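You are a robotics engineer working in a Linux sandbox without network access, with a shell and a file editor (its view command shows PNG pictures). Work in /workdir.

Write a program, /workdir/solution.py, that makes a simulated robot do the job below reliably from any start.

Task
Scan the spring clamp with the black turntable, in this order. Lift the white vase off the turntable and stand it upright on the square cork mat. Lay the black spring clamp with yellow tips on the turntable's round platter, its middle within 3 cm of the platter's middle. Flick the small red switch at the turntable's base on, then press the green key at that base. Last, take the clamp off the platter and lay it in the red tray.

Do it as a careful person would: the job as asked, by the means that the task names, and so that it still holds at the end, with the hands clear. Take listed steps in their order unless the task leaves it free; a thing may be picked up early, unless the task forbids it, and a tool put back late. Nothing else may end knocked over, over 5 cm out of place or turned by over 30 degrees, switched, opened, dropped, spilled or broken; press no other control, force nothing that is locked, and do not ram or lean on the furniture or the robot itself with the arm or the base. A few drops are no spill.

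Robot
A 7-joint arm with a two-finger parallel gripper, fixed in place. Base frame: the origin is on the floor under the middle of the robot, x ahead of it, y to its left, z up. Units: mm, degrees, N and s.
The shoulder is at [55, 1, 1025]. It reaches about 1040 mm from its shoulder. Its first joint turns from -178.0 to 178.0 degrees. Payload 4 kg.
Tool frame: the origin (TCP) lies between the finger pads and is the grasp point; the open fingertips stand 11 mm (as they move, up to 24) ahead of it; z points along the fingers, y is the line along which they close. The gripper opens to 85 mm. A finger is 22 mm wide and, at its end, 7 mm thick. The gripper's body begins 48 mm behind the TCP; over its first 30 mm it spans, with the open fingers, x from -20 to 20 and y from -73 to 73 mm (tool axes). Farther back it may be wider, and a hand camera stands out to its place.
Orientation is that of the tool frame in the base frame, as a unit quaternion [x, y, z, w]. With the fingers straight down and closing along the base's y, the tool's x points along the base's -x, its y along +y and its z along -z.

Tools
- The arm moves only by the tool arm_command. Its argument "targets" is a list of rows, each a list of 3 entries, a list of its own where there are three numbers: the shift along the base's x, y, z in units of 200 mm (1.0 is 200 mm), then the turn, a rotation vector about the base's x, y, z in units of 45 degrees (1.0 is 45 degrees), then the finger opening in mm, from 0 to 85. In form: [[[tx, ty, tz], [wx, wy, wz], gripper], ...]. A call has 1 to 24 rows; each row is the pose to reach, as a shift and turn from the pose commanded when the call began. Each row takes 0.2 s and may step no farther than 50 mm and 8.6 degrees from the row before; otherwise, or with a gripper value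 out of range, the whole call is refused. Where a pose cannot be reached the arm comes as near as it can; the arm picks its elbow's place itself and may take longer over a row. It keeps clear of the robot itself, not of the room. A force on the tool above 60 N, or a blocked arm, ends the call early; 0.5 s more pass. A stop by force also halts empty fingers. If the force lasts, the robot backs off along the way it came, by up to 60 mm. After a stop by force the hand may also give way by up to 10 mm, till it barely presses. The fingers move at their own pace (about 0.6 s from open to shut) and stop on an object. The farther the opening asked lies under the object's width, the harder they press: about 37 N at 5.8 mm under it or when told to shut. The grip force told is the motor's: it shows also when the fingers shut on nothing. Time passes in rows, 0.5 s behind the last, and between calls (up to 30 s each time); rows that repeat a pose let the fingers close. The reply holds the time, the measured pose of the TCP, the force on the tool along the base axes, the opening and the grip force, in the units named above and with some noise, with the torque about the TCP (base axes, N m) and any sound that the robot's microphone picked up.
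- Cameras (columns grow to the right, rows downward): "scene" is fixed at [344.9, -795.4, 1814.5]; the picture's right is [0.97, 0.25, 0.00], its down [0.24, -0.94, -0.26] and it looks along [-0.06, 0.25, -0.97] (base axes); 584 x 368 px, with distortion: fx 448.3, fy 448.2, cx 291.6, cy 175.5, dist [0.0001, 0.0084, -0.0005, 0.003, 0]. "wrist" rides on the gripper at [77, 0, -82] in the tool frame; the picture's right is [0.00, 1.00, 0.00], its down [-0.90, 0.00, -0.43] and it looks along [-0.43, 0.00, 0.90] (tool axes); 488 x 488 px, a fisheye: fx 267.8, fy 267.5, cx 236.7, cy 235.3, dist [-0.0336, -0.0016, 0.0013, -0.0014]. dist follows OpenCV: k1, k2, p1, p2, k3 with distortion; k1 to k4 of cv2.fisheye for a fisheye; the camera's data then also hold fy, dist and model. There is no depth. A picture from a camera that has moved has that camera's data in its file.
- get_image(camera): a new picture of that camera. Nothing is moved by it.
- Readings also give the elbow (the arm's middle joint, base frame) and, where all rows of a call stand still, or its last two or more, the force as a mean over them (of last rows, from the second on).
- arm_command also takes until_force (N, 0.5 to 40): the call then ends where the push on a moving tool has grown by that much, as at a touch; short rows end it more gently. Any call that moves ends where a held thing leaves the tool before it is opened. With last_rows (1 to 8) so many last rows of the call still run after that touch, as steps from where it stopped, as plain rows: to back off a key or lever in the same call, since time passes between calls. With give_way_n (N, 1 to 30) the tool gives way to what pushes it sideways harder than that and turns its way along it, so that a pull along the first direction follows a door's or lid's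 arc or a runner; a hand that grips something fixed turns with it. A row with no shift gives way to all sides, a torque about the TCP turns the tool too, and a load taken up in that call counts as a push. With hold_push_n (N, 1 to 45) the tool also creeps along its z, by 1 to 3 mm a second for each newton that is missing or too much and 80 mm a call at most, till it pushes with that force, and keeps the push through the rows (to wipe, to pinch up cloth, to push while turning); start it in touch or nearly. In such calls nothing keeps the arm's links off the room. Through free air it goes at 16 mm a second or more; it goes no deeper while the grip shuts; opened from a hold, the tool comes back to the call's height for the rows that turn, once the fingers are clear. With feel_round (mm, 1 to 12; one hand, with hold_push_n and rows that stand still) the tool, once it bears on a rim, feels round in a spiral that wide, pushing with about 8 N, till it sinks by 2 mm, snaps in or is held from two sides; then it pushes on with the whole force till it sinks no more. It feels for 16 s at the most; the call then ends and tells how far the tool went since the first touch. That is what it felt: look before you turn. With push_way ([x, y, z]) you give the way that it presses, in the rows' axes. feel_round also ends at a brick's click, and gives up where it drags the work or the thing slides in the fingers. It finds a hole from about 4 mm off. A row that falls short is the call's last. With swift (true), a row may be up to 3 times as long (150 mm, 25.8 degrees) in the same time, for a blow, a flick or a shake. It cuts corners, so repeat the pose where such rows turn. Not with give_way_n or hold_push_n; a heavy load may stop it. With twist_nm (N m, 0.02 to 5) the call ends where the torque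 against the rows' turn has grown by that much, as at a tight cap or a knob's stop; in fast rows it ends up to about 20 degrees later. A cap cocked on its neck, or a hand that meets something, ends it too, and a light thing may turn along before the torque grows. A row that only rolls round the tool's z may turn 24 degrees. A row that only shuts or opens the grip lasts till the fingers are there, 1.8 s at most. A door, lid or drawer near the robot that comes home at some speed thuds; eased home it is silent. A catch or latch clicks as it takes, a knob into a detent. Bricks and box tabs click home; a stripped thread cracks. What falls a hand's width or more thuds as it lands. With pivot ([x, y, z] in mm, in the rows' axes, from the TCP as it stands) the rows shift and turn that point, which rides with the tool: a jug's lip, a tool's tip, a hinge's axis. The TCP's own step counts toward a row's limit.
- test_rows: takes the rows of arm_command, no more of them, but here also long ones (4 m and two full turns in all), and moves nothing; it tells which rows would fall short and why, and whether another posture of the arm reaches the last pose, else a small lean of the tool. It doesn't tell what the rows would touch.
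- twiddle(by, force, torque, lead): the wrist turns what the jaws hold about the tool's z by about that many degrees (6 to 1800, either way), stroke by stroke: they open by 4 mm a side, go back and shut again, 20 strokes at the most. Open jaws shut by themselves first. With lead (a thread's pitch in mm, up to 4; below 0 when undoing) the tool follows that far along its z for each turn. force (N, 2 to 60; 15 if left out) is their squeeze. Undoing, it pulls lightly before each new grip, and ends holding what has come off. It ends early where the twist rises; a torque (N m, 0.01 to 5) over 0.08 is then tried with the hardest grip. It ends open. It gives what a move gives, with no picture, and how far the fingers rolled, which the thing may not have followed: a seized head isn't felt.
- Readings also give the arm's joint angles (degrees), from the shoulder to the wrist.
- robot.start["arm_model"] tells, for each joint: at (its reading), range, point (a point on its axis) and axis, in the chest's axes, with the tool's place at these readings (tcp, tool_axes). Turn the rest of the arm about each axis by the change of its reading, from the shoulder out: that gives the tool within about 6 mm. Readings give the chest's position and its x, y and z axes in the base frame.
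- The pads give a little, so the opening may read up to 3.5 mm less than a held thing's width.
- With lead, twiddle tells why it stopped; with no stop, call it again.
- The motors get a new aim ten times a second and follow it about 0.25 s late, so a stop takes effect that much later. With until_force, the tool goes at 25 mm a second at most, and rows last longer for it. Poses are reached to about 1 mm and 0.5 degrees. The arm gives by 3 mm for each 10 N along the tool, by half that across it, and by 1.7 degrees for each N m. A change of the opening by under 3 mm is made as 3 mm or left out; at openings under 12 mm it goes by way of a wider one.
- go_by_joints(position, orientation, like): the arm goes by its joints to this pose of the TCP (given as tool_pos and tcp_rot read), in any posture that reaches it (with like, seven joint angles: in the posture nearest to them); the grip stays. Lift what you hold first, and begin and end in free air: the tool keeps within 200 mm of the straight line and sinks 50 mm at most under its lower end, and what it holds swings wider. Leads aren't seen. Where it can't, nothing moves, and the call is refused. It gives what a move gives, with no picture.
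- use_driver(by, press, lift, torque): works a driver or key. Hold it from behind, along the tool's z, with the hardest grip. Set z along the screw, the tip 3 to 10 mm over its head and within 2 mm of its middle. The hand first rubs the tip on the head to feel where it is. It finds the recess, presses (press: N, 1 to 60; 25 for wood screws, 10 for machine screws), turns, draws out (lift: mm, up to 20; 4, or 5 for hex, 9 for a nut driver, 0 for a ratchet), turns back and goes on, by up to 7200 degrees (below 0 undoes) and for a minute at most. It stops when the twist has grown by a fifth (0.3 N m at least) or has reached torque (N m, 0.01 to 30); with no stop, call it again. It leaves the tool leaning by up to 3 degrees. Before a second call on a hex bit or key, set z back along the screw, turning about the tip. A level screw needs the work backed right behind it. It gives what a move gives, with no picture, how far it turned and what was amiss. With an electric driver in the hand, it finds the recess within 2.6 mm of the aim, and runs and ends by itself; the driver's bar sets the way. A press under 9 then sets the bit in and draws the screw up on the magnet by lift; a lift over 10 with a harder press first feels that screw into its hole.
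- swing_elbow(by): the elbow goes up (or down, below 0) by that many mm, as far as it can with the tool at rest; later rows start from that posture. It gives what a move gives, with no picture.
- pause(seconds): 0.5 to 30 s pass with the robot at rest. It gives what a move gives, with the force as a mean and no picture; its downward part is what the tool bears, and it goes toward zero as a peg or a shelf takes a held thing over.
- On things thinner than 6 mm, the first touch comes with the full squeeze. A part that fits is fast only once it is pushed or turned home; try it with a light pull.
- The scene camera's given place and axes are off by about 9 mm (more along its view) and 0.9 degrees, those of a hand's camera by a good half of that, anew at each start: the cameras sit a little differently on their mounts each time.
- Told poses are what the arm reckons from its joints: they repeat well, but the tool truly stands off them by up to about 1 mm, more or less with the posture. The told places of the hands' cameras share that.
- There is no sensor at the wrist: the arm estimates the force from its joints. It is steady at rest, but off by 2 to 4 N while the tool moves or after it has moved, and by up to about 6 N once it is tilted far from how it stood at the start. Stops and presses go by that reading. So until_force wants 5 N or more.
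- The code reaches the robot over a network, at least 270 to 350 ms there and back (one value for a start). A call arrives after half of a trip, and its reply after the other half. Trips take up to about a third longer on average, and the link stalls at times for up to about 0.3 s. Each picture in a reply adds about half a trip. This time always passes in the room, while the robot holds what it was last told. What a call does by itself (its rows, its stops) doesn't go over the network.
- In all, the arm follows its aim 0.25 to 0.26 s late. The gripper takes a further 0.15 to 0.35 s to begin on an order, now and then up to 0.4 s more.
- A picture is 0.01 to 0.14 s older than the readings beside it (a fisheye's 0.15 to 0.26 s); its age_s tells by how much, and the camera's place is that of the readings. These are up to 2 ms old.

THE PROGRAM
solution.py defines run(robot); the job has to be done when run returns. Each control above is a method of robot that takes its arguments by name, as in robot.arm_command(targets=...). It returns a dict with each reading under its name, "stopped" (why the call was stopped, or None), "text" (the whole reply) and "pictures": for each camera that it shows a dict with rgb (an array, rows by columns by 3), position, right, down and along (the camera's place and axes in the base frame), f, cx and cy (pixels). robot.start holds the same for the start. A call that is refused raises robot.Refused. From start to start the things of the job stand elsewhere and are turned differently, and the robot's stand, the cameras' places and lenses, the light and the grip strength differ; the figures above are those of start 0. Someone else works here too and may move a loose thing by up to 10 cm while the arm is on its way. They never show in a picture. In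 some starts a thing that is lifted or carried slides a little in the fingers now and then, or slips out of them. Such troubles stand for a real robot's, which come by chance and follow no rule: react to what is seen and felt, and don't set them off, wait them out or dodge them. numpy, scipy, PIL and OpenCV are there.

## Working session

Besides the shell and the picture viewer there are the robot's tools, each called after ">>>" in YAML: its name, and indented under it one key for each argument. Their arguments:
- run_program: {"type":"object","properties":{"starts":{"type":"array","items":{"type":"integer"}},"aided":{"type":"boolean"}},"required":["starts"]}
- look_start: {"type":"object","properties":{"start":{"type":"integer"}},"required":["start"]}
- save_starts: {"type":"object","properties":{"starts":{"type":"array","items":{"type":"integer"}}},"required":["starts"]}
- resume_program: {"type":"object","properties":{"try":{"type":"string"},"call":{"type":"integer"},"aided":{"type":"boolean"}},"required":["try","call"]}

Start 0 reads:
time: 0.0
tool_pos: [-12.9, -375.5, 1066.6]
tcp_rot: [0.0, 1.0, 0.001, 0.0]
wrist_force: [0.0, 0.0, 0.0]
ft_torque: [0.0, 0.0, 0.0]
width: 85.2
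finger_force: 0.0
joint angles: [-99.8, 10.3, 1.6, 91.2, -0.3, 78.6, -78.5]
elbow: [42.0, -72.9, 1438.9]
chest position: [0.1, 0.0, 1024.4]
chest axes: [[1.0, -0.0004, 0.0], [0.0004, 1.0, 0.0], [0.0, 0.0, 1.0]]
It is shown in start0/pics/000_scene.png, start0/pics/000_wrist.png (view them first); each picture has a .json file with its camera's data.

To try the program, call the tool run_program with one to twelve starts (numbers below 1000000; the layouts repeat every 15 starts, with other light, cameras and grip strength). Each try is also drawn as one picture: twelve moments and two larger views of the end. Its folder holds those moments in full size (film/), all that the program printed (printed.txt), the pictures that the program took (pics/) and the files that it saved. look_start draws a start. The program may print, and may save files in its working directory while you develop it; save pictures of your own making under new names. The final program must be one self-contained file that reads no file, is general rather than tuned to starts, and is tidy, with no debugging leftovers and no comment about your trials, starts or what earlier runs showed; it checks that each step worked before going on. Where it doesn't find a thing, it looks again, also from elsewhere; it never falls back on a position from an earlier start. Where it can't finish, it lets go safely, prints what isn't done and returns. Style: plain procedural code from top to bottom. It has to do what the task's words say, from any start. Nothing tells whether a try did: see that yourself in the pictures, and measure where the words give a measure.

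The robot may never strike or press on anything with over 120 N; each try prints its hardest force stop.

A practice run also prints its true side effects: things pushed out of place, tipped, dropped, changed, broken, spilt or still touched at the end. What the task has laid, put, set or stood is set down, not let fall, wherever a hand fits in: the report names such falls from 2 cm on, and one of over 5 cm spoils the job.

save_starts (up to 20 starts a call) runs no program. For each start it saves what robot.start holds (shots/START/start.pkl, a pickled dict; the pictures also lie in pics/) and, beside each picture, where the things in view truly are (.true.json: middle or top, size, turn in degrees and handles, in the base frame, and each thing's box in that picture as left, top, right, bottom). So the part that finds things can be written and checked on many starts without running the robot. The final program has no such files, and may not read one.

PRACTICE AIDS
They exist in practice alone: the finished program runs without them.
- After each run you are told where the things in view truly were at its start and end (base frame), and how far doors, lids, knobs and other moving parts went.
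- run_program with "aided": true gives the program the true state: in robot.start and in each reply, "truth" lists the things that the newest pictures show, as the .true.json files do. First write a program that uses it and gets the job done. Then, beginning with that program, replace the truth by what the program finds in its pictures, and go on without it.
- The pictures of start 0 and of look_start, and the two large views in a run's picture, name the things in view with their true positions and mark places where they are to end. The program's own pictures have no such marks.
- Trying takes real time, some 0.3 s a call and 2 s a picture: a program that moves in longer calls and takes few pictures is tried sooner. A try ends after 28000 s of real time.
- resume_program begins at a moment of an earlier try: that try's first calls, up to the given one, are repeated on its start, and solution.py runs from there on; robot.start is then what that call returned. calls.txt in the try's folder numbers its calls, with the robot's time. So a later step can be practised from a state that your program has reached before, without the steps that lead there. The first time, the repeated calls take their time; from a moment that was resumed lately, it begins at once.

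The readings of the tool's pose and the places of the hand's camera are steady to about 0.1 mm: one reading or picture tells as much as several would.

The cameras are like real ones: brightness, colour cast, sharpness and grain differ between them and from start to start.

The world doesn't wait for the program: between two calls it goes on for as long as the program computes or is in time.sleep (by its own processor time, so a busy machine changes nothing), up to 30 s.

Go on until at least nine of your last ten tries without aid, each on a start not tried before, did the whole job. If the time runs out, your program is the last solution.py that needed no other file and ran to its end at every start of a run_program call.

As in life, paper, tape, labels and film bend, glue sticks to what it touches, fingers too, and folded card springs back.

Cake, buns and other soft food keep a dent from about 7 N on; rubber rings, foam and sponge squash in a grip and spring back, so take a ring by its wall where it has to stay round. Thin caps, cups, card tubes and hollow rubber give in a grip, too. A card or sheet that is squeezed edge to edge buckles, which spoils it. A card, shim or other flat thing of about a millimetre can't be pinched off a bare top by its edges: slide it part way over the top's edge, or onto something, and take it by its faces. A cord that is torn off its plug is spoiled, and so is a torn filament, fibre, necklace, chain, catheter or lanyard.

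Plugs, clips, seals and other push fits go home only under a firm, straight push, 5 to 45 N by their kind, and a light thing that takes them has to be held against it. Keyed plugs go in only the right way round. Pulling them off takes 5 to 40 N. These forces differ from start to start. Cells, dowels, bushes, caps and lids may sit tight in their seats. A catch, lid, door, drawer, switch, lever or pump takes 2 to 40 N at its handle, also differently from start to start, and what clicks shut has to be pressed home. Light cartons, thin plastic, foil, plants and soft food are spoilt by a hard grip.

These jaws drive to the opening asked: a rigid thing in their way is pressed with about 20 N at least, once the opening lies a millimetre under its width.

```bash
cd /workdir; ls -laR . | head -50; cat start0/pics/*.json; nproc; python3 -c "import cv2, scipy, numpy; print(cv2.__version__, scipy.__version__, numpy.__version__)"; pip list 2>/dev/null
```

```text
.:
total 16
drwxr-xr-x  4 agent agent 4096 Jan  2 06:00 .
drwxr-xr-x 22 root  root  4096 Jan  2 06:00 ..
drwxr-xr-x  2 agent agent 4096 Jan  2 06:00 pics
drwxr-xr-x  3 agent agent 4096 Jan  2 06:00 start0

./pics:
total 8
drwxr-xr-x 2 agent agent 4096 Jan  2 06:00 .
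drwxr-xr-x 4 agent agent 4096 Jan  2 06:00 ..

./start0:
total 12
drwxr-xr-x 3 agent agent 4096 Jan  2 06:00 .
drwxr-xr-x 4 agent agent 4096 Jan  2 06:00 ..
drwxr-xr-x 2 agent agent 4096 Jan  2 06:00 pics

./start0/pics:
total 612
drwxr-xr-x 2 agent agent   4096 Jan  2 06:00 .
drwxr-xr-x 3 agent agent   4096 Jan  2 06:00 ..
-rw-r--r-- 1 agent agent    273 Jan  1  1970 000_scene.json
-rw-r--r-- 1 agent agent 298124 Jan  1  1970 000_scene.png
-rw-r--r-- 1 agent agent    272 Jan  1  1970 000_wrist.json
-rw-r--r-- 1 agent agent 309073 Jan  1  1970 000_wrist.png
{"position": [344.9, -795.4, 1814.5], "right": [0.9691, 0.2467, 0.0], "down": [0.2385, -0.9367, -0.2564], "along": [-0.0633, 0.2485, -0.9666], "f": 448.3, "cx": 291.6, "cy": 175.5, "fy": 448.2, "dist": [0.0001, 0.0084, -0.0005, 0.003, 0], "model": "radial", "age_s": 0.034}{"position": [-89.6, -374.8, 1148.2], "right": [0.0006, 1.0, 0.0007], "down": [0.9029, -0.0009, 0.4298], "along": [0.4298, 0.0003, -0.9029], "f": 267.8, "cx": 236.7, "cy": 235.3, "fy": 267.5, "dist": [-0.0336, -0.0016, 0.0013, -0.0014], "model": "fisheye", "age_s": 0.221}2
4.12.0 1.16.1 2.3.5
```

View /workdir/start0/pics/000_scene.png

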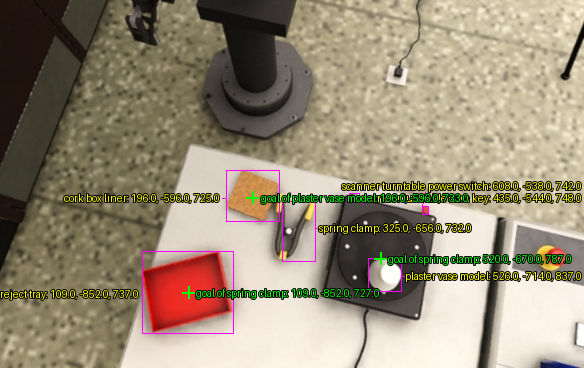

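View /workdir/start0/pics/000_wrist.png

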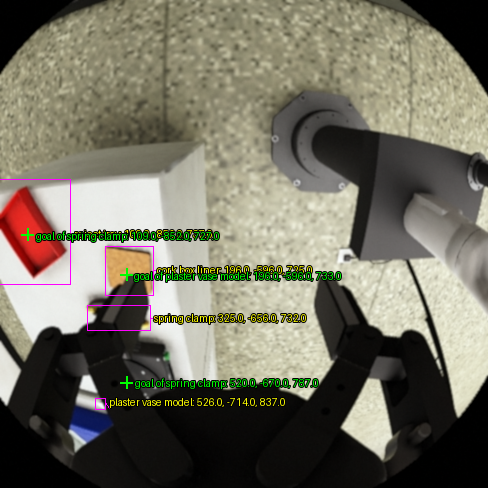

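>>> save_starts:
  starts: [0,1,2,3,4,5,6,7,8,9,10,11,12,13,14,15,16,17,18,19]

```text
shots/0: start.pkl, pics/000_scene.true.json, pics/000_wrist.true.json
shots/1: start.pkl, pics/000_scene.true.json, pics/000_wrist.true.json
shots/2: start.pkl, pics/000_scene.true.json, pics/000_wrist.true.json
shots/3: start.pkl, pics/000_scene.true.json, pics/000_wrist.true.json
shots/4: start.pkl, pics/000_scene.true.json, pics/000_wrist.true.json
shots/5: start.pkl, pics/000_scene.true.json, pics/000_wrist.true.json
shots/6: start.pkl, pics/000_scene.true.json, pics/000_wrist.true.json
shots/7: start.pkl, pics/000_scene.true.json, pics/000_wrist.true.json
shots/8: start.pkl, pics/000_scene.true.json, pics/000_wrist.true.json
shots/9: start.pkl, pics/000_scene.true.json, pics/000_wrist.true.json
shots/10: start.pkl, pics/000_scene.true.json, pics/000_wrist.true.json
shots/11: start.pkl, pics/000_scene.true.json, pics/000_wrist.true.json
shots/12: start.pkl, pics/000_scene.true.json, pics/000_wrist.true.json
shots/13: start.pkl, pics/000_scene.true.json, pics/000_wrist.true.json
shots/14: start.pkl, pics/000_scene.true.json, pics/000_wrist.true.json
shots/15: start.pkl, pics/000_scene.true.json, pics/000_wrist.true.json
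shots/16: start.pkl, pics/000_scene.true.json, pics/000_wrist.true.json
shots/17: start.pkl, pics/000_scene.true.json, pics/000_wrist.true.json
shots/18: start.pkl, pics/000_scene.true.json, pics/000_wrist.true.json
shots/19: start.pkl, pics/000_scene.true.json, pics/000_wrist.true.json
```

```bash
cd /workdir; ls -R shots/0; cat shots/0/pics/000_scene.true.json; echo; cat shots/0/pics/000_wrist.true.json; python3 -c "
import pickle
d=pickle.load(open('shots/0/start.pkl','rb'))
for k,v in d.items():
    if k=='pictures':
        for c,p in v.items():
            print(c,{a:(b if a!='rgb' else b.shape) for a,b in p.items()})
    else: print(k,':',v)
"
```

```text
shots/0:
pics
start.pkl

shots/0/pics:
000_scene.json
000_scene.png
000_scene.true.json
000_wrist.json
000_wrist.png
000_wrist.true.json
{"time_s": 0.0, "things": [{"name": "plaster vase model", "centre": [526.0, -714.0, 837.0], "size": [68.0, 68.0, 100.0], "yaw": 50.0, "tilt": 0, "foot_top_z": [787.0, 887.0], "box": [368, 258, 401, 291]}, {"name": "cork box liner", "centre": [196.0, -596.0, 725.0], "size": [100.0, 100.0, 10.0], "yaw": 82.0, "tilt": 0, "foot_top_z": [720.0, 730.0], "box": [226, 170, 279, 221]}, {"name": "spring clamp", "centre": [325.0, -656.0, 732.0], "size": [152.0, 43.0, 23.0], "yaw": -90.0, "tilt": 2, "foot_top_z": [719.0, 746.0], "handles": [[303.0, -619.0, 731.0]], "box": [282, 201, 315, 261]}, {"name": "scanner platter", "top": [520.0, -670.0, 787.0], "size": [140.0, 140.0], "yaw": 180.0}, {"name": "scanner turntable power switch", "centre": [608.0, -538.0, 742.0], "handles": [[608.0, -530.0, 738.0]], "moves": "turns", "axis": [1.0, 0.0, 0.0], "pivot": [608.0, -550.0, 747.0], "now": -0.0, "shut_open": [0.0, 50.0], "box": [422, 206, 428, 214]}, {"name": "scanner turntable scan key", "centre":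 [435.0, -544.0, 748.0], "handles": [[435.0, -540.0, 748.0]], "moves": "slides", "axis": [0.0, -1.0, 0.0], "now": -0.0, "shut_open": [0.0, 4.0], "box": [349, 193, 359, 197]}, {"name": "reject tray", "centre": [109.0, -852.0, 737.0], "size": [180.0, 140.0, 35.0], "yaw": 28.0, "tilt": 0, "foot_top_z": [720.0, 755.0], "box": [142, 251, 233, 333]}]}
{"time_s": 0.0, "things": [{"name": "plaster vase model", "centre": [526.0, -714.0, 837.0], "size": [68.0, 68.0, 100.0], "yaw": 50.0, "tilt": 0, "foot_top_z": [787.0, 887.0], "box": [95, 398, 105, 409]}, {"name": "cork box liner", "centre": [196.0, -596.0, 725.0], "size": [100.0, 100.0, 10.0], "yaw": 82.0, "tilt": 0, "foot_top_z": [720.0, 730.0], "box": [105, 246, 153, 295]}, {"name": "spring clamp", "centre": [325.0, -656.0, 732.0], "size": [152.0, 43.0, 23.0], "yaw": -90.0, "tilt": 2, "foot_top_z": [719.0, 746.0], "handles": [[303.0, -619.0, 731.0]], "box": [87, 305, 150, 330]}, {"name": "scanner platter", "top": [520.0, -670.0, 787.0], "size": [140.0, 140.0], "yaw": 180.0}, {"name": "scanner turntable power switch", "centre": [608.0, -538.0, 742.0], "handles": [[608.0, -530.0, 738.0]], "moves": "turns", "axis": [1.0, 0.0, 0.0], "pivot": [608.0, -550.0, 747.0], "now": -0.0, "shut_open": [0.0, 50.0]}, {"name": "scanner turntable scan key", "centre": [435.0, -544.0, 748.0], "handles": [[435.0, -540.0, 748.0]], "moves": "slides", "axis": [0.0, -1.0, 0.0], "now": -0.0, "shut_open": [0.0, 4.0]}, {"name": "reject tray", "centre": [109.0, -852.0, 737.0], "size": [180.0, 140.0, 35.0], "yaw": 28.0, "tilt": 0, "foot_top_z": [720.0, 755.0], "box": [-3, 179, 70, 284]}]}stopped : None
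text : time: 0.0
tool_pos: [-12.9, -375.5, 1066.6]
tcp_rot: [0.0, 1.0, 0.001, 0.0]
wrist_force: [0.0, 0.0, 0.0]
ft_torque: [0.0, 0.0, 0.0]
width: 85.2
finger_force: 0.0
joint angles: [-99.8, 10.3, 1.6, 91.2, -0.3, 78.6, -78.5]
elbow: [42.0, -72.9, 1438.9]
chest position: [0.1, 0.0, 1024.4]
chest axes: [[1.0, -0.0004, 0.0], [0.0004, 1.0, 0.0], [0.0, 0.0, 1.0]]
time : 0.0
tool_pos : [-12.9, -375.5, 1066.6]
tcp_rot : [0.0, 1.0, 0.001, 0.0]
wrist_force : [0.0, 0.0, 0.0]
ft_torque : [0.0, 0.0, 0.0]
width : 85.2
finger_force : 0.0
joint angles : [-99.8, 10.3, 1.6, 91.2, -0.3, 78.6, -78.5]
elbow : [42.0, -72.9, 1438.9]
chest position : [0.1, 0.0, 1024.4]
chest axes : [[1.0, -0.0004, 0.0], [0.0004, 1.0, 0.0], [0.0, 0.0, 1.0]]
scene {'position': array([ 344.9, -795.4, 1814.5]), 'right': array([0.9691, 0.2467, 0.    ]), 'down': array([ 0.2385, -0.9367, -0.2564]), 'along': array([-0.0633,  0.2485, -0.9666]), 'f': 448.3, 'cx': 291.6, 'cy': 175.5, 'fy': 448.2, 'dist': array([ 0.0001,  0.0084, -0.0005,  0.003 ,  0.    ]), 'model': 'radial', 'age_s': 0.034, 'rgb': (368, 584, 3)}
wrist {'position': array([ -89.6, -374.8, 1148.2]), 'right': array([6.e-04, 1.e+00, 7.e-04]), 'down': array([ 9.029e-01, -9.000e-04,  4.298e-01]), 'along': array([ 4.298e-01,  3.000e-04, -9.029e-01]), 'f': 267.8, 'cx': 236.7, 'cy': 235.3, 'fy': 267.5, 'dist': array([-0.0336, -0.0016,  0.0013, -0.0014]), 'model': 'fisheye', 'age_s': 0.221, 'rgb': (488, 488, 3)}
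arm_model : {'at': [-99.84, 10.26, 1.62, 91.24, -0.29, 78.63, -78.49], 'range': [[-175.0, 175.0], [-126.0, 126.0], [-175.0, 175.0], [2.0, 145.0], [-175.0, 175.0], [-117.0, 117.0], [-175.0, 175.0]], 'point': [[60.0, 0.0, -128.4], [54.7, 0.9, 0.0], [42.0, -34.9, 207.0], [41.9, -73.1, 414.0], [7.4, -274.5, 372.4], [-13.1, -376.3, 351.3], [-12.8, -375.9, 183.9]], 'axis': [[0.0, 0.0, 1.0], [0.9853, -0.1709, 0.0], [0.0304, 0.1755, -0.984], [0.9802, -0.1982, -0.005], [0.1952, 0.9603, 0.1992], [0.98, -0.1992, -0.0001], [-0.0004, -0.0022, 1.0]], 'slides': [False, False, False, False, False, False, False], 'tcp': [-12.8, -375.6, 41.8], 'tool_axes': [[-1.0, -0.0004, -0.0004], [-0.0004, 1.0, 0.0022], [0.0004, 0.0022, -1.0]]}
```

```bash
cd /workdir; cat > tools_show.py <<'E'
import pickle,json,numpy as np,cv2,sys
ims=[]
for s in range(20):
    d=pickle.load(open(f'shots/{s}/start.pkl','rb'))
    t=json.load(open(f'shots/{s}/pics/000_scene.true.json'))
    print(s,d['tool_pos'],d['tcp_rot'],d['joint angles'],d['chest position'],d['pictures']['scene']['position'],d['pictures']['scene']['along'],d['pictures']['scene']['f'],d['pictures']['scene']['rgb'].shape, d['pictures']['wrist']['rgb'].shape)
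    for th in t['things']:
        print('    ',{k:v for k,v in th.items() if k not in('box',)})
    im=d['pictures']['scene']['rgb'][:,:,::-1].copy()
    cv2.putText(im,str(s),(5,25),0,0.8,(0,255,255),2)
    ims.append(im)
for k in range(0,20,6):
    g=ims[k:k+6]
    while len(g)<6:g.append(np.zeros_like(ims[0]))
    cv2.imwrite(f'/tmp/m{k//6}.png',np.vstack([np.hstack(g[i:i+2]) for i in (0,2,4)]))
E
python3 tools_show.py | cut -c1-230 | head -130
```

```text
0 [-12.9, -375.5, 1066.6] [0.0, 1.0, 0.001, 0.0] [-99.8, 10.3, 1.6, 91.2, -0.3, 78.6, -78.5] [0.1, 0.0, 1024.4] [ 344.9 -795.4 1814.5] [-0.0633  0.2485 -0.9666] 448.3 (368, 584, 3) (488, 488, 3)
     {'name': 'plaster vase model', 'centre': [526.0, -714.0, 837.0], 'size': [68.0, 68.0, 100.0], 'yaw': 50.0, 'tilt': 0, 'foot_top_z': [787.0, 887.0]}
     {'name': 'cork box liner', 'centre': [196.0, -596.0, 725.0], 'size': [100.0, 100.0, 10.0], 'yaw': 82.0, 'tilt': 0, 'foot_top_z': [720.0, 730.0]}
     {'name': 'spring clamp', 'centre': [325.0, -656.0, 732.0], 'size': [152.0, 43.0, 23.0], 'yaw': -90.0, 'tilt': 2, 'foot_top_z': [719.0, 746.0], 'handles': [[303.0, -619.0, 731.0]]}
     {'name': 'scanner platter', 'top': [520.0, -670.0, 787.0], 'size': [140.0, 140.0], 'yaw': 180.0}
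     {'name': 'scanner turntable power switch', 'centre': [608.0, -538.0, 742.0], 'handles': [[608.0, -530.0, 738.0]], 'moves': 'turns', 'axis': [1.0, 0.0, 0.0], 'pivot': [608.0, -550.0, 747.0], 'now': -0.0, 'shut_open': [0.0, 50.
     {'name': 'scanner turntable scan key', 'centre': [435.0, -544.0, 748.0], 'handles': [[435.0, -540.0, 748.0]], 'moves': 'slides', 'axis': [0.0, -1.0, 0.0], 'now': -0.0, 'shut_open': [0.0, 4.0]}
     {'name': 'reject tray', 'centre': [109.0, -852.0, 737.0], 'size': [180.0, 140.0, 35.0], 'yaw': 28.0, 'tilt': 0, 'foot_top_z': [720.0, 755.0]}
1 [450.6, 90.4, 1100.6] [0.001, 1.0, 0.0, 0.0] [-33.7, 27.3, -74.9, 81.2, 26.2, 91.0, 140.9] [0.0, 0.1, 1024.8] [ 631.3  672.5 2056.4] [-0.1695 -0.2792 -0.9451] 512.4 (368, 584, 3) (488, 488, 3)
     {'name': 'plaster vase model', 'centre': [499.0, 545.0, 837.0], 'size': [68.0, 68.0, 100.0], 'yaw': 35.0, 'tilt': 0, 'foot_top_z': [787.0, 887.0]}
     {'name': 'cork box liner', 'centre': [467.0, 270.0, 725.0], 'size': [100.0, 100.0, 10.0], 'yaw': 9.0, 'tilt': 0, 'foot_top_z': [720.0, 730.0]}
     {'name': 'spring clamp', 'centre': [407.0, 400.0, 732.0], 'size': [152.0, 43.0, 23.0], 'yaw': 0.0, 'tilt': 2, 'foot_top_z': [718.0, 746.0], 'handles': [[371.0, 378.0, 731.0]]}
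     {'name': 'scanner platter', 'top': [520.0, 570.0, 787.0], 'size': [140.0, 140.0], 'yaw': -90.0}
     {'name': 'scanner turntable power switch', 'centre': [387.0, 658.0, 742.0], 'handles': [[380.0, 658.0, 738.0]], 'moves': 'turns', 'axis': [0.0, 1.0, 0.0], 'pivot': [400.0, 658.0, 747.0], 'now': -0.0, 'shut_open': [0.0, 50.0]}
     {'name': 'scanner turntable scan key', 'centre': [394.0, 485.0, 748.0], 'handles': [[390.0, 485.0, 748.0]], 'moves': 'slides', 'axis': [1.0, 0.0, 0.0], 'now': -0.0, 'shut_open': [0.0, 4.0]}
     {'name': 'reject tray', 'centre': [674.0, 285.0, 737.0], 'size': [180.0, 140.0, 35.0], 'yaw': 160.0, 'tilt': 0, 'foot_top_z': [720.0, 755.0]}
2 [460.3, -288.7, 1045.0] [-0.001, 1.0, 0.0, 0.0] [-20.3, 26.6, 25.8, 73.9, -11.4, 81.9, -134.6] [-0.0, -0.1, 1024.9] [ 648.8  111.8 1740.5] [-0.1308 -0.1774 -0.9754] 364.7 (368, 584, 3) (488, 488, 3)
     {'name': 'plaster vase model', 'centre': [815.0, 44.0, 837.0], 'size': [68.0, 68.0, 100.0], 'yaw': -82.0, 'tilt': 0, 'foot_top_z': [787.0, 887.0]}
     {'name': 'cork box liner', 'centre': [448.0, -206.0, 725.0], 'size': [100.0, 100.0, 10.0], 'yaw': -70.0, 'tilt': 0, 'foot_top_z': [720.0, 730.0]}
     {'name': 'spring clamp', 'centre': [647.0, -91.0, 732.0], 'size': [152.0, 43.0, 23.0], 'yaw': -45.0, 'tilt': 2, 'foot_top_z': [719.0, 746.0], 'handles': [[606.0, -81.0, 731.0]]}
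     {'name': 'scanner platter', 'top': [771.0, 36.0, 787.0], 'size': [140.0, 140.0], 'yaw': -135.0}
     {'name': 'scanner turntable power switch', 'centre': [739.0, 192.0, 742.0], 'handles': [[734.0, 197.0, 738.0]], 'moves': 'turns', 'axis': [0.71, 0.71, 0.0], 'pivot': [748.0, 183.0, 747.0], 'now': -0.0, 'shut_open': [0.0, 50.0
     {'name': 'scanner turntable scan key', 'centre': [622.0, 64.0, 748.0], 'handles': [[619.0, 67.0, 748.0]], 'moves': 'slides', 'axis': [0.71, -0.71, 0.0], 'now': -0.0, 'shut_open': [0.0, 4.0]}
     {'name': 'reject tray', 'centre': [684.0, -299.0, 737.0], 'size': [180.0, 140.0, 35.0], 'yaw': 126.0, 'tilt': 0, 'foot_top_z': [720.0, 755.0]}
3 [294.3, -346.0, 1005.1] [0.001, 1.0, 0.0, 0.0] [-52.5, 17.1, 4.8, 93.9, -1.5, 69.1, -122.5] [0.1, -0.0, 1024.7] [ 266.  -754.  2102.1] [ 0.0402  0.1772 -0.9833] 496.9 (368, 584, 3) (488, 488, 3)
     {'name': 'plaster vase model', 'centre': [611.0, -593.0, 837.0], 'size': [68.0, 68.0, 100.0], 'yaw': -157.0, 'tilt': 0, 'foot_top_z': [787.0, 887.0]}
     {'name': 'cork box liner', 'centre': [193.0, -538.0, 725.0], 'size': [100.0, 100.0, 10.0], 'yaw': -57.0, 'tilt': 0, 'foot_top_z': [720.0, 730.0]}
     {'name': 'spring clamp', 'centre': [374.0, -582.0, 732.0], 'size': [152.0, 43.0, 23.0], 'yaw': -90.0, 'tilt': 2, 'foot_top_z': [719.0, 746.0], 'handles': [[352.0, -545.0, 731.0]]}
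     {'name': 'scanner platter', 'top': [620.0, -620.0, 787.0], 'size': [140.0, 140.0], 'yaw': 180.0}
     {'name': 'scanner turntable power switch', 'centre': [708.0, -488.0, 742.0], 'handles': [[708.0, -480.0, 738.0]], 'moves': 'turns', 'axis': [1.0, 0.0, 0.0], 'pivot': [708.0, -500.0, 747.0], 'now': -0.0, 'shut_open': [0.0, 50.
     {'name': 'scanner turntable scan key', 'centre': [535.0, -494.0, 748.0], 'handles': [[535.0, -490.0, 748.0]], 'moves': 'slides', 'axis': [0.0, -1.0, 0.0], 'now': -0.0, 'shut_open': [0.0, 4.0]}
     {'name': 'reject tray', 'centre': [327.0, -800.0, 737.0], 'size': [180.0, 140.0, 35.0], 'yaw': 21.0, 'tilt': 0, 'foot_top_z': [720.0, 755.0]}
4 [448.0, 306.7, 1051.7] [0.001, 1.0, 0.001, -0.002] [31.9, 26.4, -10.4, 71.5, 4.5, 82.5, 138.1] [0.1, -0.1, 1024.9] [ 677.2  581.1 1761. ] [-0.181  -0.288  -0.9404] 512.4 (368, 584, 3) (488, 488, 3)
     {'name': 'plaster vase model', 'centre': [599.0, 504.0, 837.0], 'size': [68.0, 68.0, 100.0], 'yaw': 22.0, 'tilt': 0, 'foot_top_z': [787.0, 887.0]}
     {'name': 'cork box liner', 'centre': [505.0, 165.0, 725.0], 'size': [100.0, 100.0, 10.0], 'yaw': -144.0, 'tilt': 0, 'foot_top_z': [720.0, 730.0]}
     {'name': 'spring clamp', 'centre': [588.0, 343.0, 732.0], 'size': [152.0, 43.0, 23.0], 'yaw': 0.0, 'tilt': 2, 'foot_top_z': [719.0, 746.0], 'handles': [[552.0, 321.0, 731.0]]}
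     {'name': 'scanner platter', 'top': [570.0, 520.0, 787.0], 'size': [140.0, 140.0], 'yaw': -90.0}
     {'name': 'scanner turntable power switch', 'centre': [437.0, 608.0, 742.0], 'handles': [[430.0, 608.0, 738.0]], 'moves': 'turns', 'axis': [0.0, 1.0, 0.0], 'pivot': [450.0, 608.0, 747.0], 'now': -0.0, 'shut_open': [0.0, 50.0]}
     {'name': 'scanner turntable scan key', 'centre': [444.0, 435.0, 748.0], 'handles': [[440.0, 435.0, 748.0]], 'moves': 'slides', 'axis': [1.0, 0.0, 0.0], 'now': -0.0, 'shut_open': [0.0, 4.0]}
     {'name': 'reject tray', 'centre': [758.0, 160.0, 737.0], 'size': [180.0, 140.0, 35.0], 'yaw': -145.0, 'tilt': 0, 'foot_top_z': [720.0, 755.0]}
     {'name': 'scanner turntable platter', 'centre': [570.0, 520.0, 782.0], 'moves': 'turns', 'axis': [0.0, 0.0, 1.0], 'pivot': [570.0, 520.0, 780.0], 'now': 0.0, 'shut_open': [0.0, 360.0]}
     {'name': 'scanner turntable', 'centre': [570.0, 520.0, 747.0], 'size': [220.0, 240.0, 55.0], 'yaw': -90.0, 'tilt': 0, 'foot_top_z': [720.0, 775.0]}
5 [150.0, 345.4, 1091.3] [0.0, 1.0, 0.0, 0.0] [74.3, 6.2, -1.0, 91.6, 0.1, 82.2, 104.7] [0.1, 0.0, 1024.9] [ 207.5  451.7 1711.5] [ 0.3565 -0.1121 -0.9276] 366.4 (368, 584, 3) (488, 488, 3)
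     {'name': 'plaster vase model', 'centre': [630.0, 597.0, 837.0], 'size': [68.0, 68.0, 100.0], 'yaw': 176.0, 'tilt': 0, 'foot_top_z': [787.0, 887.0]}
     {'name': 'cork box liner', 'centre': [777.0, 129.0, 725.0], 'size': [100.0, 100.0, 10.0], 'yaw': -36.0, 'tilt': 0, 'foot_top_z': [720.0, 730.0]}
     {'name': 'spring clamp', 'centre': [688.0, 352.0, 732.0], 'size': [152.0, 43.0, 23.0], 'yaw': 0.0, 'tilt': 2, 'foot_top_z': [719.0, 746.0], 'handles': [[652.0, 330.0, 731.0]]}
     {'name': 'scanner platter', 'top': [670.0, 570.0, 787.0], 'size': [140.0, 140.0], 'yaw': -90.0}
     {'name': 'scanner turntable power switch', 'centre': [537.0, 658.0, 742.0], 'handles': [[530.0, 658.0, 738.0]], 'moves': 'turns', 'axis': [0.0, 1.0, 0.0], 'pivot': [550.0, 658.0, 747.0], 'now': -0.0, 'shut_open': [0.0, 50.0]}
     {'name': 'scanner turntable scan key', 'centre': [544.0, 485.0, 748.0], 'handles': [[540.0, 485.0, 748.0]], 'moves': 'slides', 'axis': [1.0, 0.0, 0.0], 'now': -0.0, 'shut_open': [0.0, 4.0]}
     {'name': 'reject tray', 'centre': [850.0, 350.0, 737.0], 'size': [180.0, 140.0, 35.0], 'yaw': -90.0, 'tilt': 0, 'foot_top_z': [720.0, 755.0]}
6 [510.0, -186.9, 1016.7] [0.0, 1.0, 0.001, 0.0] [0.8, 28.4, 38.4, 79.6, -17.7, 78.1, -142.1] [-0.1, -0.0, 1024.8] [ 672.1 -144.4 1751.8] [-0.1709 -0.042  -0.9844] 383.4 (368, 584, 3) (488, 488, 3)
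     {'name': 'plaster vase model', 'centre': [805.0, -141.0, 837.0], 'size': [68.0, 68.0, 100.0], 'yaw': 150.0, 'tilt': 0, 'foot_top_z': [787.0, 887.0]}
     {'name': 'cork box liner', 'centre': [533.0, -516.0, 725.0], 'size': [100.0, 100.0, 10.0], 'yaw': 39.0, 'tilt': 0, 'foot_top_z': [720.0, 730.0]}
     {'name': 'spring clamp', 'centre': [595.0, -179.0, 732.0], 'size': [152.0, 43.0, 23.0], 'yaw': -45.0, 'tilt': 2, 'foot_top_z': [719.0, 746.0], 'handles': [[554.0, -169.0, 731.0]]}
     {'name': 'scanner platter', 'top': [771.0, -106.0, 787.0], 'size': [140.0, 140.0], 'yaw': -135.0}
     {'name': 'scanner turntable power switch', 'centre': [739.0, 50.0, 742.0], 'handles': [[734.0, 55.0, 738.0]], 'moves': 'turns', 'axis': [0.71, 0.71, 0.0], 'pivot': [748.0, 41.0, 747.0], 'now': -0.0, 'shut_open': [0.0, 50.0]}
     {'name': 'scanner turntable scan key', 'centre': [622.0, -77.0, 748.0], 'handles': [[619.0, -74.0, 748.0]], 'moves': 'slides', 'axis': [0.71, -0.71, 0.0], 'now': -0.0, 'shut_open': [0.0, 4.0]}
     {'name': 'reject tray', 'centre': [705.0, -416.0, 737.0], 'size': [180.0, 140.0, 35.0], 'yaw': 21.0, 'tilt': 0, 'foot_top_z': [720.0, 755.0]}
     {'name': 'scanner turntable platter', 'centre': [771.0, -106.0, 782.0], 'moves': 'turns', 'axis': [0.0, 0.0, 1.0], 'pivot': [771.0, -106.0, 780.0], 'now': 0.0, 'shut_open': [0.0, 360.0]}
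     {'name': 'scanner turntable', 'centre': [771.0, -106.0, 747.0], 'size': [220.0, 240.0, 55.0], 'yaw': -135.0, 'tilt': 0, 'foot_top_z': [720.0, 775.0]}
7 [451.3, 133.5, 1005.6] [0.0, 1.0, -0.001, 0.002] [-15.7, 23.6, -49.3, 93.4, 18.9, 71.5, 142.8] [0.1, -0.1, 1024.9] [ 757.8  446.7 2057.6] [-0.2535 -0.1195 -0.9599] 512.4 (368, 584, 3) (488, 488, 3)
     {'name': 'plaster vase model', 'centre': [574.0, 476.0, 837.0], 'size': [68.0, 68.0, 100.0], 'yaw': -129.0, 'tilt': 0, 'foot_top_z': [787.0, 887.0]}
     {'name': 'cork box liner', 'centre': [445.0, 84.0, 725.0], 'size': [100.0, 100.0, 10.0], 'yaw': 110.0, 'tilt': 0, 'foot_top_z': [720.0, 730.0]}
     {'name': 'spring clamp', 'centre': [463.0, 220.0, 732.0], 'size': [152.0, 43.0, 23.0], 'yaw': 0.0, 'tilt': 2, 'foot_top_z': [719.0, 746.0], 'handles': [[427.0, 198.0, 731.0]]}
     {'name': 'scanner platter', 'top': [520.0, 470.0, 787.0], 'size': [140.0, 140.0], 'yaw': -90.0}
     {'name': 'scanner turntable power switch', 'centre': [387.0, 558.0, 742.0], 'handles': [[380.0, 558.0, 738.0]], 'moves': 'turns', 'axis': [0.0, 1.0, 0.0], 'pivot': [400.0, 558.0, 747.0], 'now': -0.0, 'shut_open': [0.0, 50.0]}
     {'name': 'scanner turntable scan key', 'centre': [394.0, 385.0, 748.0], 'handles': [[390.0, 385.0, 748.0]], 'moves': 'slides', 'axis': [1.0, 0.0, 0.0], 'now': -0.0, 'shut_open': [0.0, 4.0]}
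     {'name': 'reject tray', 'centre': [706.0, 210.0, 737.0], 'size': [180.0, 140.0, 35.0], 'yaw': 24.0, 'tilt': 0, 'foot_top_z': [720.0, 755.0]}
     {'name': 'scanner turntable platter', 'centre': [520.0, 470.0, 782.0], 'moves': 'turns', 'axis': [0.0, 0.0, 1.0], 'pivot': [520.0, 470.0, 780.0], 'now': 0.0, 'shut_open': [0.0, 360.0]}
     {'name': 'scanner turntable', 'centre': [520.0, 470.0, 747.0], 'size': [220.0, 240.0, 55.0], 'yaw': -90.0, 'tilt': 0, 'foot_top_z': [720.0, 775.0]}
8 [87.4, 451.1, 1055.7] [0.0, 1.0, 0.0, 0.0] [86.4, 19.8, 0.0, 80.4, 0.0, 79.8, 93.6] [-0.2, 0.1, 1024.9] [ 385.6  377.  1761.7] [ 0.0853  0.0209 -0.9961] 380.3 (368, 584, 3) (488, 488, 3)
     {'name': 'plaster vase model', 'centre': [558.0, 577.0, 837.0], 'size': [68.0, 68.0, 100.0], 'yaw': -32.0, 'tilt': 0, 'foot_top_z': [787.0, 887.0]}
     {'name': 'cork box liner', 'centre': [634.0, 165.0, 725.0], 'size': [100.0, 100.0, 10.0], 'yaw': 46.0, 'tilt': 0, 'foot_top_z': [720.0, 730.0]}
     {'name': 'spring clamp', 'centre': [439.0, 339.0, 732.0], 'size': [152.0, 43.0, 23.0], 'yaw': 0.0, 'tilt': 2, 'foot_top_z': [719.0, 746.0], 'handles': [[403.0, 317.0, 731.0]]}
     {'name': 'scanner platter', 'top': [520.0, 570.0, 787.0], 'size': [140.0, 140.0], 'yaw': -90.0}
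     {'name': 'scanner turntable power switch', 'centre': [387.0, 658.0, 742.0], 'handles': [[380.0, 658.0, 738.0]], 'moves': 'turns', 'axis': [0.0, 1.0, 0.0], 'pivot': [400.0, 658.0, 747.0], 'now': -0.0, 'shut_open': [0.0, 50.0]}
     {'name': 'scanner turntable scan key', 'centre': [394.0, 485.0, 748.0], 'handles': [[390.0, 485.0, 748.0]], 'moves': 'slides', 'axis': [1.0, 0.0, 0.0], 'now': -0.0, 'shut_open': [0.0, 4.0]}
     {'name': 'reject tray', 'centre': [700.0, 350.0, 737.0], 'size': [180.0, 140.0, 35.0], 'yaw': -90.0, 'tilt': 0, 'foot_top_z': [720.0, 755.0]}
9 [333.1, 316.9, 1064.4] [0.0, 1.0, 0.001, 0.0] [48.3, 15.0, -0.9, 85.5, 0.2, 79.4, 130.7] [0.1, -0.1, 1024.8] [ 398.1 -141.1 1777.8] [ 0.1294  0.1303 -0.983 ] 330.3 (368, 584, 3) (488, 488, 3)
     {'name': 'plaster vase model', 'centre': [822.0, 101.0, 837.0], 'size': [68.0, 68.0, 100.0], 'yaw': 133.0, 'tilt': 0, 'foot_top_z': [787.0, 887.0]}
     {'name': 'cork box liner', 'centre': [419.0, -175.0, 725.0], 'size': [100.0, 100.0, 10.0], 'yaw': 7.0, 'tilt': 0, 'foot_top_z': [720.0, 730.0]}
     {'name': 'spring clamp', 'centre': [543.0, -91.0, 732.0], 'size': [152.0, 43.0, 23.0], 'yaw': -45.0, 'tilt': 2, 'foot_top_z': [719.0, 746.0], 'handles': [[501.0, -81.0, 731.0]]}
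     {'name': 'scanner platter', 'top': [771.0, 106.0, 787.0], 'size': [140.0, 140.0], 'yaw': -135.0}
     {'name': 'scanner turntable power switch', 'centre': [739.0, 262.0, 742.0], 'handles': [[734.0, 267.0, 738.0]], 'moves': 'turns', 'axis': [0.71, 0.71, 0.0], 'pivot': [748.0, 253.0, 747.0], 'now': -0.0, 'shut_open': [0.0, 50.0
     {'name': 'scanner turntable scan key', 'centre': [622.0, 135.0, 748.0], 'handles': [[619.0, 138.0, 748.0]], 'moves': 'slides', 'axis': [0.71, -0.71, 0.0], 'now': -0.0, 'shut_open': [0.0, 4.0]}
     {'name': 'reject tray', 'centre': [607.0, -298.0, 737.0], 'size': [180.0, 140.0, 35.0], 'yaw': -146.0, 'tilt': 0, 'foot_top_z': [720.0, 755.0]}
10 [338.7, -310.7, 1059.8] [0.0, 1.0, 0.0, 0.0] [-47.8, 15.1, 0.6, 86.3, -0.2, 78.7, -131.5] [0.0, 0.1, 1024.9] [ 577.3 -133.7 1791.5] [-0.153  -0.0503 -0.9869] 368.3 (368, 584, 3) (488, 488, 3)
     {'name': 'plaster vase model', 'centre': [744.0, -132.0, 837.0], 'size': [68.0, 68.0, 100.0], 'yaw': 51.0, 'tilt': 0, 'foot_top_z': [787.0, 887.0]}
     {'name': 'cork box liner', 'centre': [368.0, -388.0, 725.0], 'size': [100.0, 100.0, 10.0], 'yaw': -19.0, 'tilt': 0, 'foot_top_z': [720.0, 730.0]}
     {'name': 'spring clamp', 'centre': [485.0, -244.0, 732.0], 'size': [152.0, 43.0, 23.0], 'yaw': -45.0, 'tilt': 2, 'foot_top_z': [719.0, 746.0], 'handles': [[443.0, -234.0, 731.0]]}
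     {'name': 'scanner platter', 'top': [700.0, -106.0, 787.0], 'size': [140.0, 140.0], 'yaw': -135.0}
     {'name': 'scanner turntable power switch', 'centre': [668.0, 50.0, 742.0], 'handles': [[663.0, 55.0, 738.0]], 'moves': 'turns', 'axis': [0.71, 0.71, 0.0], 'pivot': [677.0, 41.0, 747.0], 'now': -0.0, 'shut_open': [0.0, 50.0]}
     {'name': 'scanner turntable scan key', 'centre': [551.0, -77.0, 748.0], 'handles': [[548.0, -74.0, 748.0]], 'moves': 'slides', 'axis': [0.71, -0.71, 0.0], 'now': -0.0, 'shut_open': [0.0, 4.0]}
     {'name': 'reject tray', 'centre': [541.0, -503.0, 737.0], 'size': [180.0, 140.0, 35.0], 'yaw': -136.0, 'tilt': 0, 'foot_top_z': [720.0, 755.0]}
11 [464.1, 281.5, 1036.5] [0.0, 1.0, 0.001, 0.0] [27.5, 26.5, -11.8, 74.4, 5.2, 79.6, 141.0] [-0.2, -0.1, 1024.8] [ 377.5 -144.4 1815.7] [ 0.2073  0.063  -0.9762] 347.3 (368, 584, 3) (488, 488, 3)
     {'name': 'plaster vase model', 'centre': [890.0, -70.0, 837.0], 'size': [68.0, 68.0, 100.0], 'yaw': -37.0, 'tilt': 0, 'foot_top_z': [787.0, 887.0]}
     {'name': 'cork box liner', 'centre': [544.0, -459.0, 725.0], 'size': [100.0, 100.0, 10.0], 'yaw': 141.0, 'tilt': 0, 'foot_top_z': [720.0, 730.0]}
     {'name': 'spring clamp', 'centre': [591.0, -246.0, 732.0], 'size': [152.0, 43.0, 23.0], 'yaw': -45.0, 'tilt': 2, 'foot_top_z': [719.0, 746.0], 'handles': [[549.0, -235.0, 731.0]]}
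     {'name': 'scanner platter', 'top': [841.0, -106.0, 787.0], 'size': [140.0, 140.0], 'yaw': -135.0}
     {'name': 'scanner turntable power switch', 'centre': [810.0, 50.0, 742.0], 'handles': [[805.0, 55.0, 738.0]], 'moves': 'turns', 'axis': [0.71, 0.71, 0.0], 'pivot': [819.0, 41.0, 747.0], 'now': -0.0, 'shut_open': [0.0, 50.0]}
     {'name': 'scanner turntable scan key', 'centre': [692.0, -77.0, 748.0], 'handles': [[689.0, -74.0, 748.0]], 'moves': 'slides', 'axis': [0.71, -0.71, 0.0], 'now': -0.0, 'shut_open': [0.0, 4.0]}
     {'name': 'reject tray', 'centre': [771.0, -437.0, 737.0], 'size': [180.0, 140.0, 35.0], 'yaw': -142.0, 'tilt': 0, 'foot_top_z': [720.0, 755.0]}
12 [476.8, -262.5, 1018.2] [-0.001, 1.0, 0.0, 0.0] [-11.9, 28.2, 33.5, 78.2, -15.5, 78.2, -134.4] [-0.1, 0.2, 1024.9] [ 533.3  144.7 1698.6] [ 0.0488 -0.2422 -0.969 ] 378.5 (368, 584, 3) (488, 488, 3)
     {'name': 'plaster vase model', 'centre': [828.0, 2.0, 837.0], 'size': [68.0, 68.0, 100.0], 'yaw': -132.0, 'tilt': 0, 'foot_top_z': [787.0, 887.0]}
     {'name': 'cork box liner', 'centre': [523.0, -258.0, 725.0], 'size': [100.0, 100.0, 10.0], 'yaw': -22.0, 'tilt': 0, 'foot_top_z': [720.0, 730.0]}
     {'name': 'spring clamp', 'centre': [626.0, -192.0, 732.0], 'size': [152.0, 43.0, 23.0], 'yaw': -45.0, 'tilt': 2, 'foot_top_z': [719.0, 746.0], 'handles': [[585.0, -181.0, 731.0]]}
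     {'name': 'scanner platter', 'top': [771.0, -35.0, 787.0], 'size': [140.0, 140.0], 'yaw': -135.0}
     {'name': 'scanner turntable power switch', 'centre': [739.0, 121.0, 742.0], 'handles': [[734.0, 126.0, 738.0]], 'moves': 'turns', 'axis': [0.71, 0.71, 0.0], 'pivot': [748.0, 112.0, 747.0], 'now': -0.0, 'shut_open': [0.0, 50.0
     {'name': 'scanner turntable scan key', 'centre': [622.0, -6.0, 748.0], 'handles': [[619.0, -3.0, 748.0]], 'moves': 'slides', 'axis': [0.71, -0.71, 0.0], 'now': -0.0, 'shut_open': [0.0, 4.0]}
     {'name': 'reject tray', 'centre': [743.0, -318.0, 737.0], 'size': [180.0, 140.0, 35.0], 'yaw': -135.0, 'tilt': 0, 'foot_top_z': [720.0, 755.0]}
     {'name': 'scanner turntable platter', 'centre': [771.0, -35.0, 782.0], 'moves': 'turns', 'axis': [0.0, 0.0, 1.0], 'pivot': [771.0, -35.0, 780.0], 'now': 0.0, 'shut_open': [0.0, 360.0]}
13 [292.8, -355.0, 1005.1] [-0.001, 1.0, -0.001, 0.0] [-55.5, 17.9, 1.9, 92.7, -0.6, 69.3, -122.4] [0.0, -0.1, 1024.8] [ 323.9 -820.1 1703.6] [-0.0295  0.3299 -0.9435] 404.7 (368, 584, 3) (488, 488, 3)
     {'name': 'plaster vase model', 'centre': [549.0, -597.0, 837.0], 'size': [68.0, 68.0, 100.0], 'yaw': 17.0, 'tilt': 0, 'foot_top_z': [787.0, 887.0]}
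     {'name': 'cork box liner', 'centre': [94.0, -512.0, 725.0], 'size': [100.0, 100.0, 10.0], 'yaw': 42.0, 'tilt': 0, 'foot_top_z': [720.0, 730.0]}
     {'name': 'spring clamp', 'centre': [310.0, -475.0, 732.0], 'size': [152.0, 43.0, 23.0], 'yaw': -90.0, 'tilt': 2, 'foot_top_z': [719.0, 746.0], 'handles': [[288.0, -439.0, 731.0]]}
     {'name': 'scanner platter', 'top': [520.0, -570.0, 787.0], 'size': [140.0, 140.0], 'yaw': -180.0}
     {'name': 'scanner turntable power switch', 'centre': [608.0, -437.0, 742.0], 'handles': [[608.0, -430.0, 738.0]], 'moves': 'turns', 'axis': [1.0, 0.0, 0.0], 'pivot': [608.0, -450.0, 747.0], 'now': -0.0, 'shut_open': [0.0, 50.
     {'name': 'scanner turntable scan key', 'centre': [435.0, -444.0, 748.0], 'handles': [[435.0, -440.0, 748.0]], 'moves': 'slides', 'axis': [0.0, -1.0, 0.0], 'now': -0.0, 'shut_open': [0.0, 4.0]}
     {'name': 'reject tray', 'centre': [280.0, -740.0, 737.0], 'size': [180.0, 140.0, 35.0], 'yaw': 119.0, 'tilt': 0, 'foot_top_z': [720.0, 755.0]}
     {'name': 'scanner turntable platter', 'centre': [520.0, -570.0, 782.0], 'moves': 'turns', 'axis': [0.0, 0.0, 1.0], 'pivot': [520.0, -570.0, 780.0], 'now': 0.0, 'shut_open': [0.0, 360.0]}
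     {'name': 'scanner turntable', 'centre': [520.0, -570.0, 747.0], 'size': [220.0, 240.0, 55.0], 'yaw': -180.0, 'tilt': 0, 'foot_top_z': [720.0, 775.0]}
14 [503.8, -204.1, 1010.2] [0.0, 1.0, 0.0, 0.0] [-0.3, 29.1, 40.2, 80.3, -18.7, 77.3, -139.1] [-0.1, -0.1, 1024.9] [  64.2 -496.8 1732. ] [ 0.2635  0.0216 -0.9644] 360.3 (368, 584, 3) (488, 488, 3)
     {'name': 'plaster vase model', 'centre': [559.0, -605.0, 837.0], 'size': [68.0, 68.0, 100.0], 'yaw': -77.0, 'tilt': 0, 'foot_top_z': [787.0, 887.0]}
     {'name': 'cork box liner', 'centre': [102.0, -470.0, 725.0], 'size': [100.0, 100.0, 10.0], 'yaw': -111.0, 'tilt': 0, 'foot_top_z': [720.0, 730.0]}
     {'name': 'spring clamp', 'centre': [220.0, -568.0, 732.0], 'size': [152.0, 43.0, 23.0], 'yaw': -90.0, 'tilt': 2, 'foot_top_z': [719.0, 746.0], 'handles': [[198.0, -532.0, 731.0]]}
     {'name': 'scanner platter', 'top': [520.0, -570.0, 787.0], 'size': [140.0, 140.0], 'yaw': 180.0}
     {'name': 'scanner turntable power switch', 'centre': [608.0, -438.0, 742.0], 'handles': [[608.0, -430.0, 738.0]], 'moves': 'turns', 'axis': [1.0, 0.0, 0.0], 'pivot': [608.0, -450.0, 747.0], 'now': -0.0, 'shut_open': [0.0, 50.
     {'name': 'scanner turntable scan key', 'centre': [435.0, -444.0, 748.0], 'handles': [[435.0, -440.0, 748.0]], 'moves': 'slides', 'axis': [0.0, -1.0, 0.0], 'now': -0.0, 'shut_open': [0.0, 4.0]}
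     {'name': 'reject tray', 'centre': [300.0, -750.0, 737.0], 'size': [180.0, 140.0, 35.0], 'yaw': 180.0, 'tilt': 0, 'foot_top_z': [720.0, 755.0]}
     {'name': 'scanner turntable platter', 'centre': [520.0, -570.0, 782.0], 'moves': 'turns', 'axis': [0.0, 0.0, 1.0], 'pivot': [520.0, -570.0, 780.0], 'now': 0.0, 'shut_open': [0.0, 360.0]}
```

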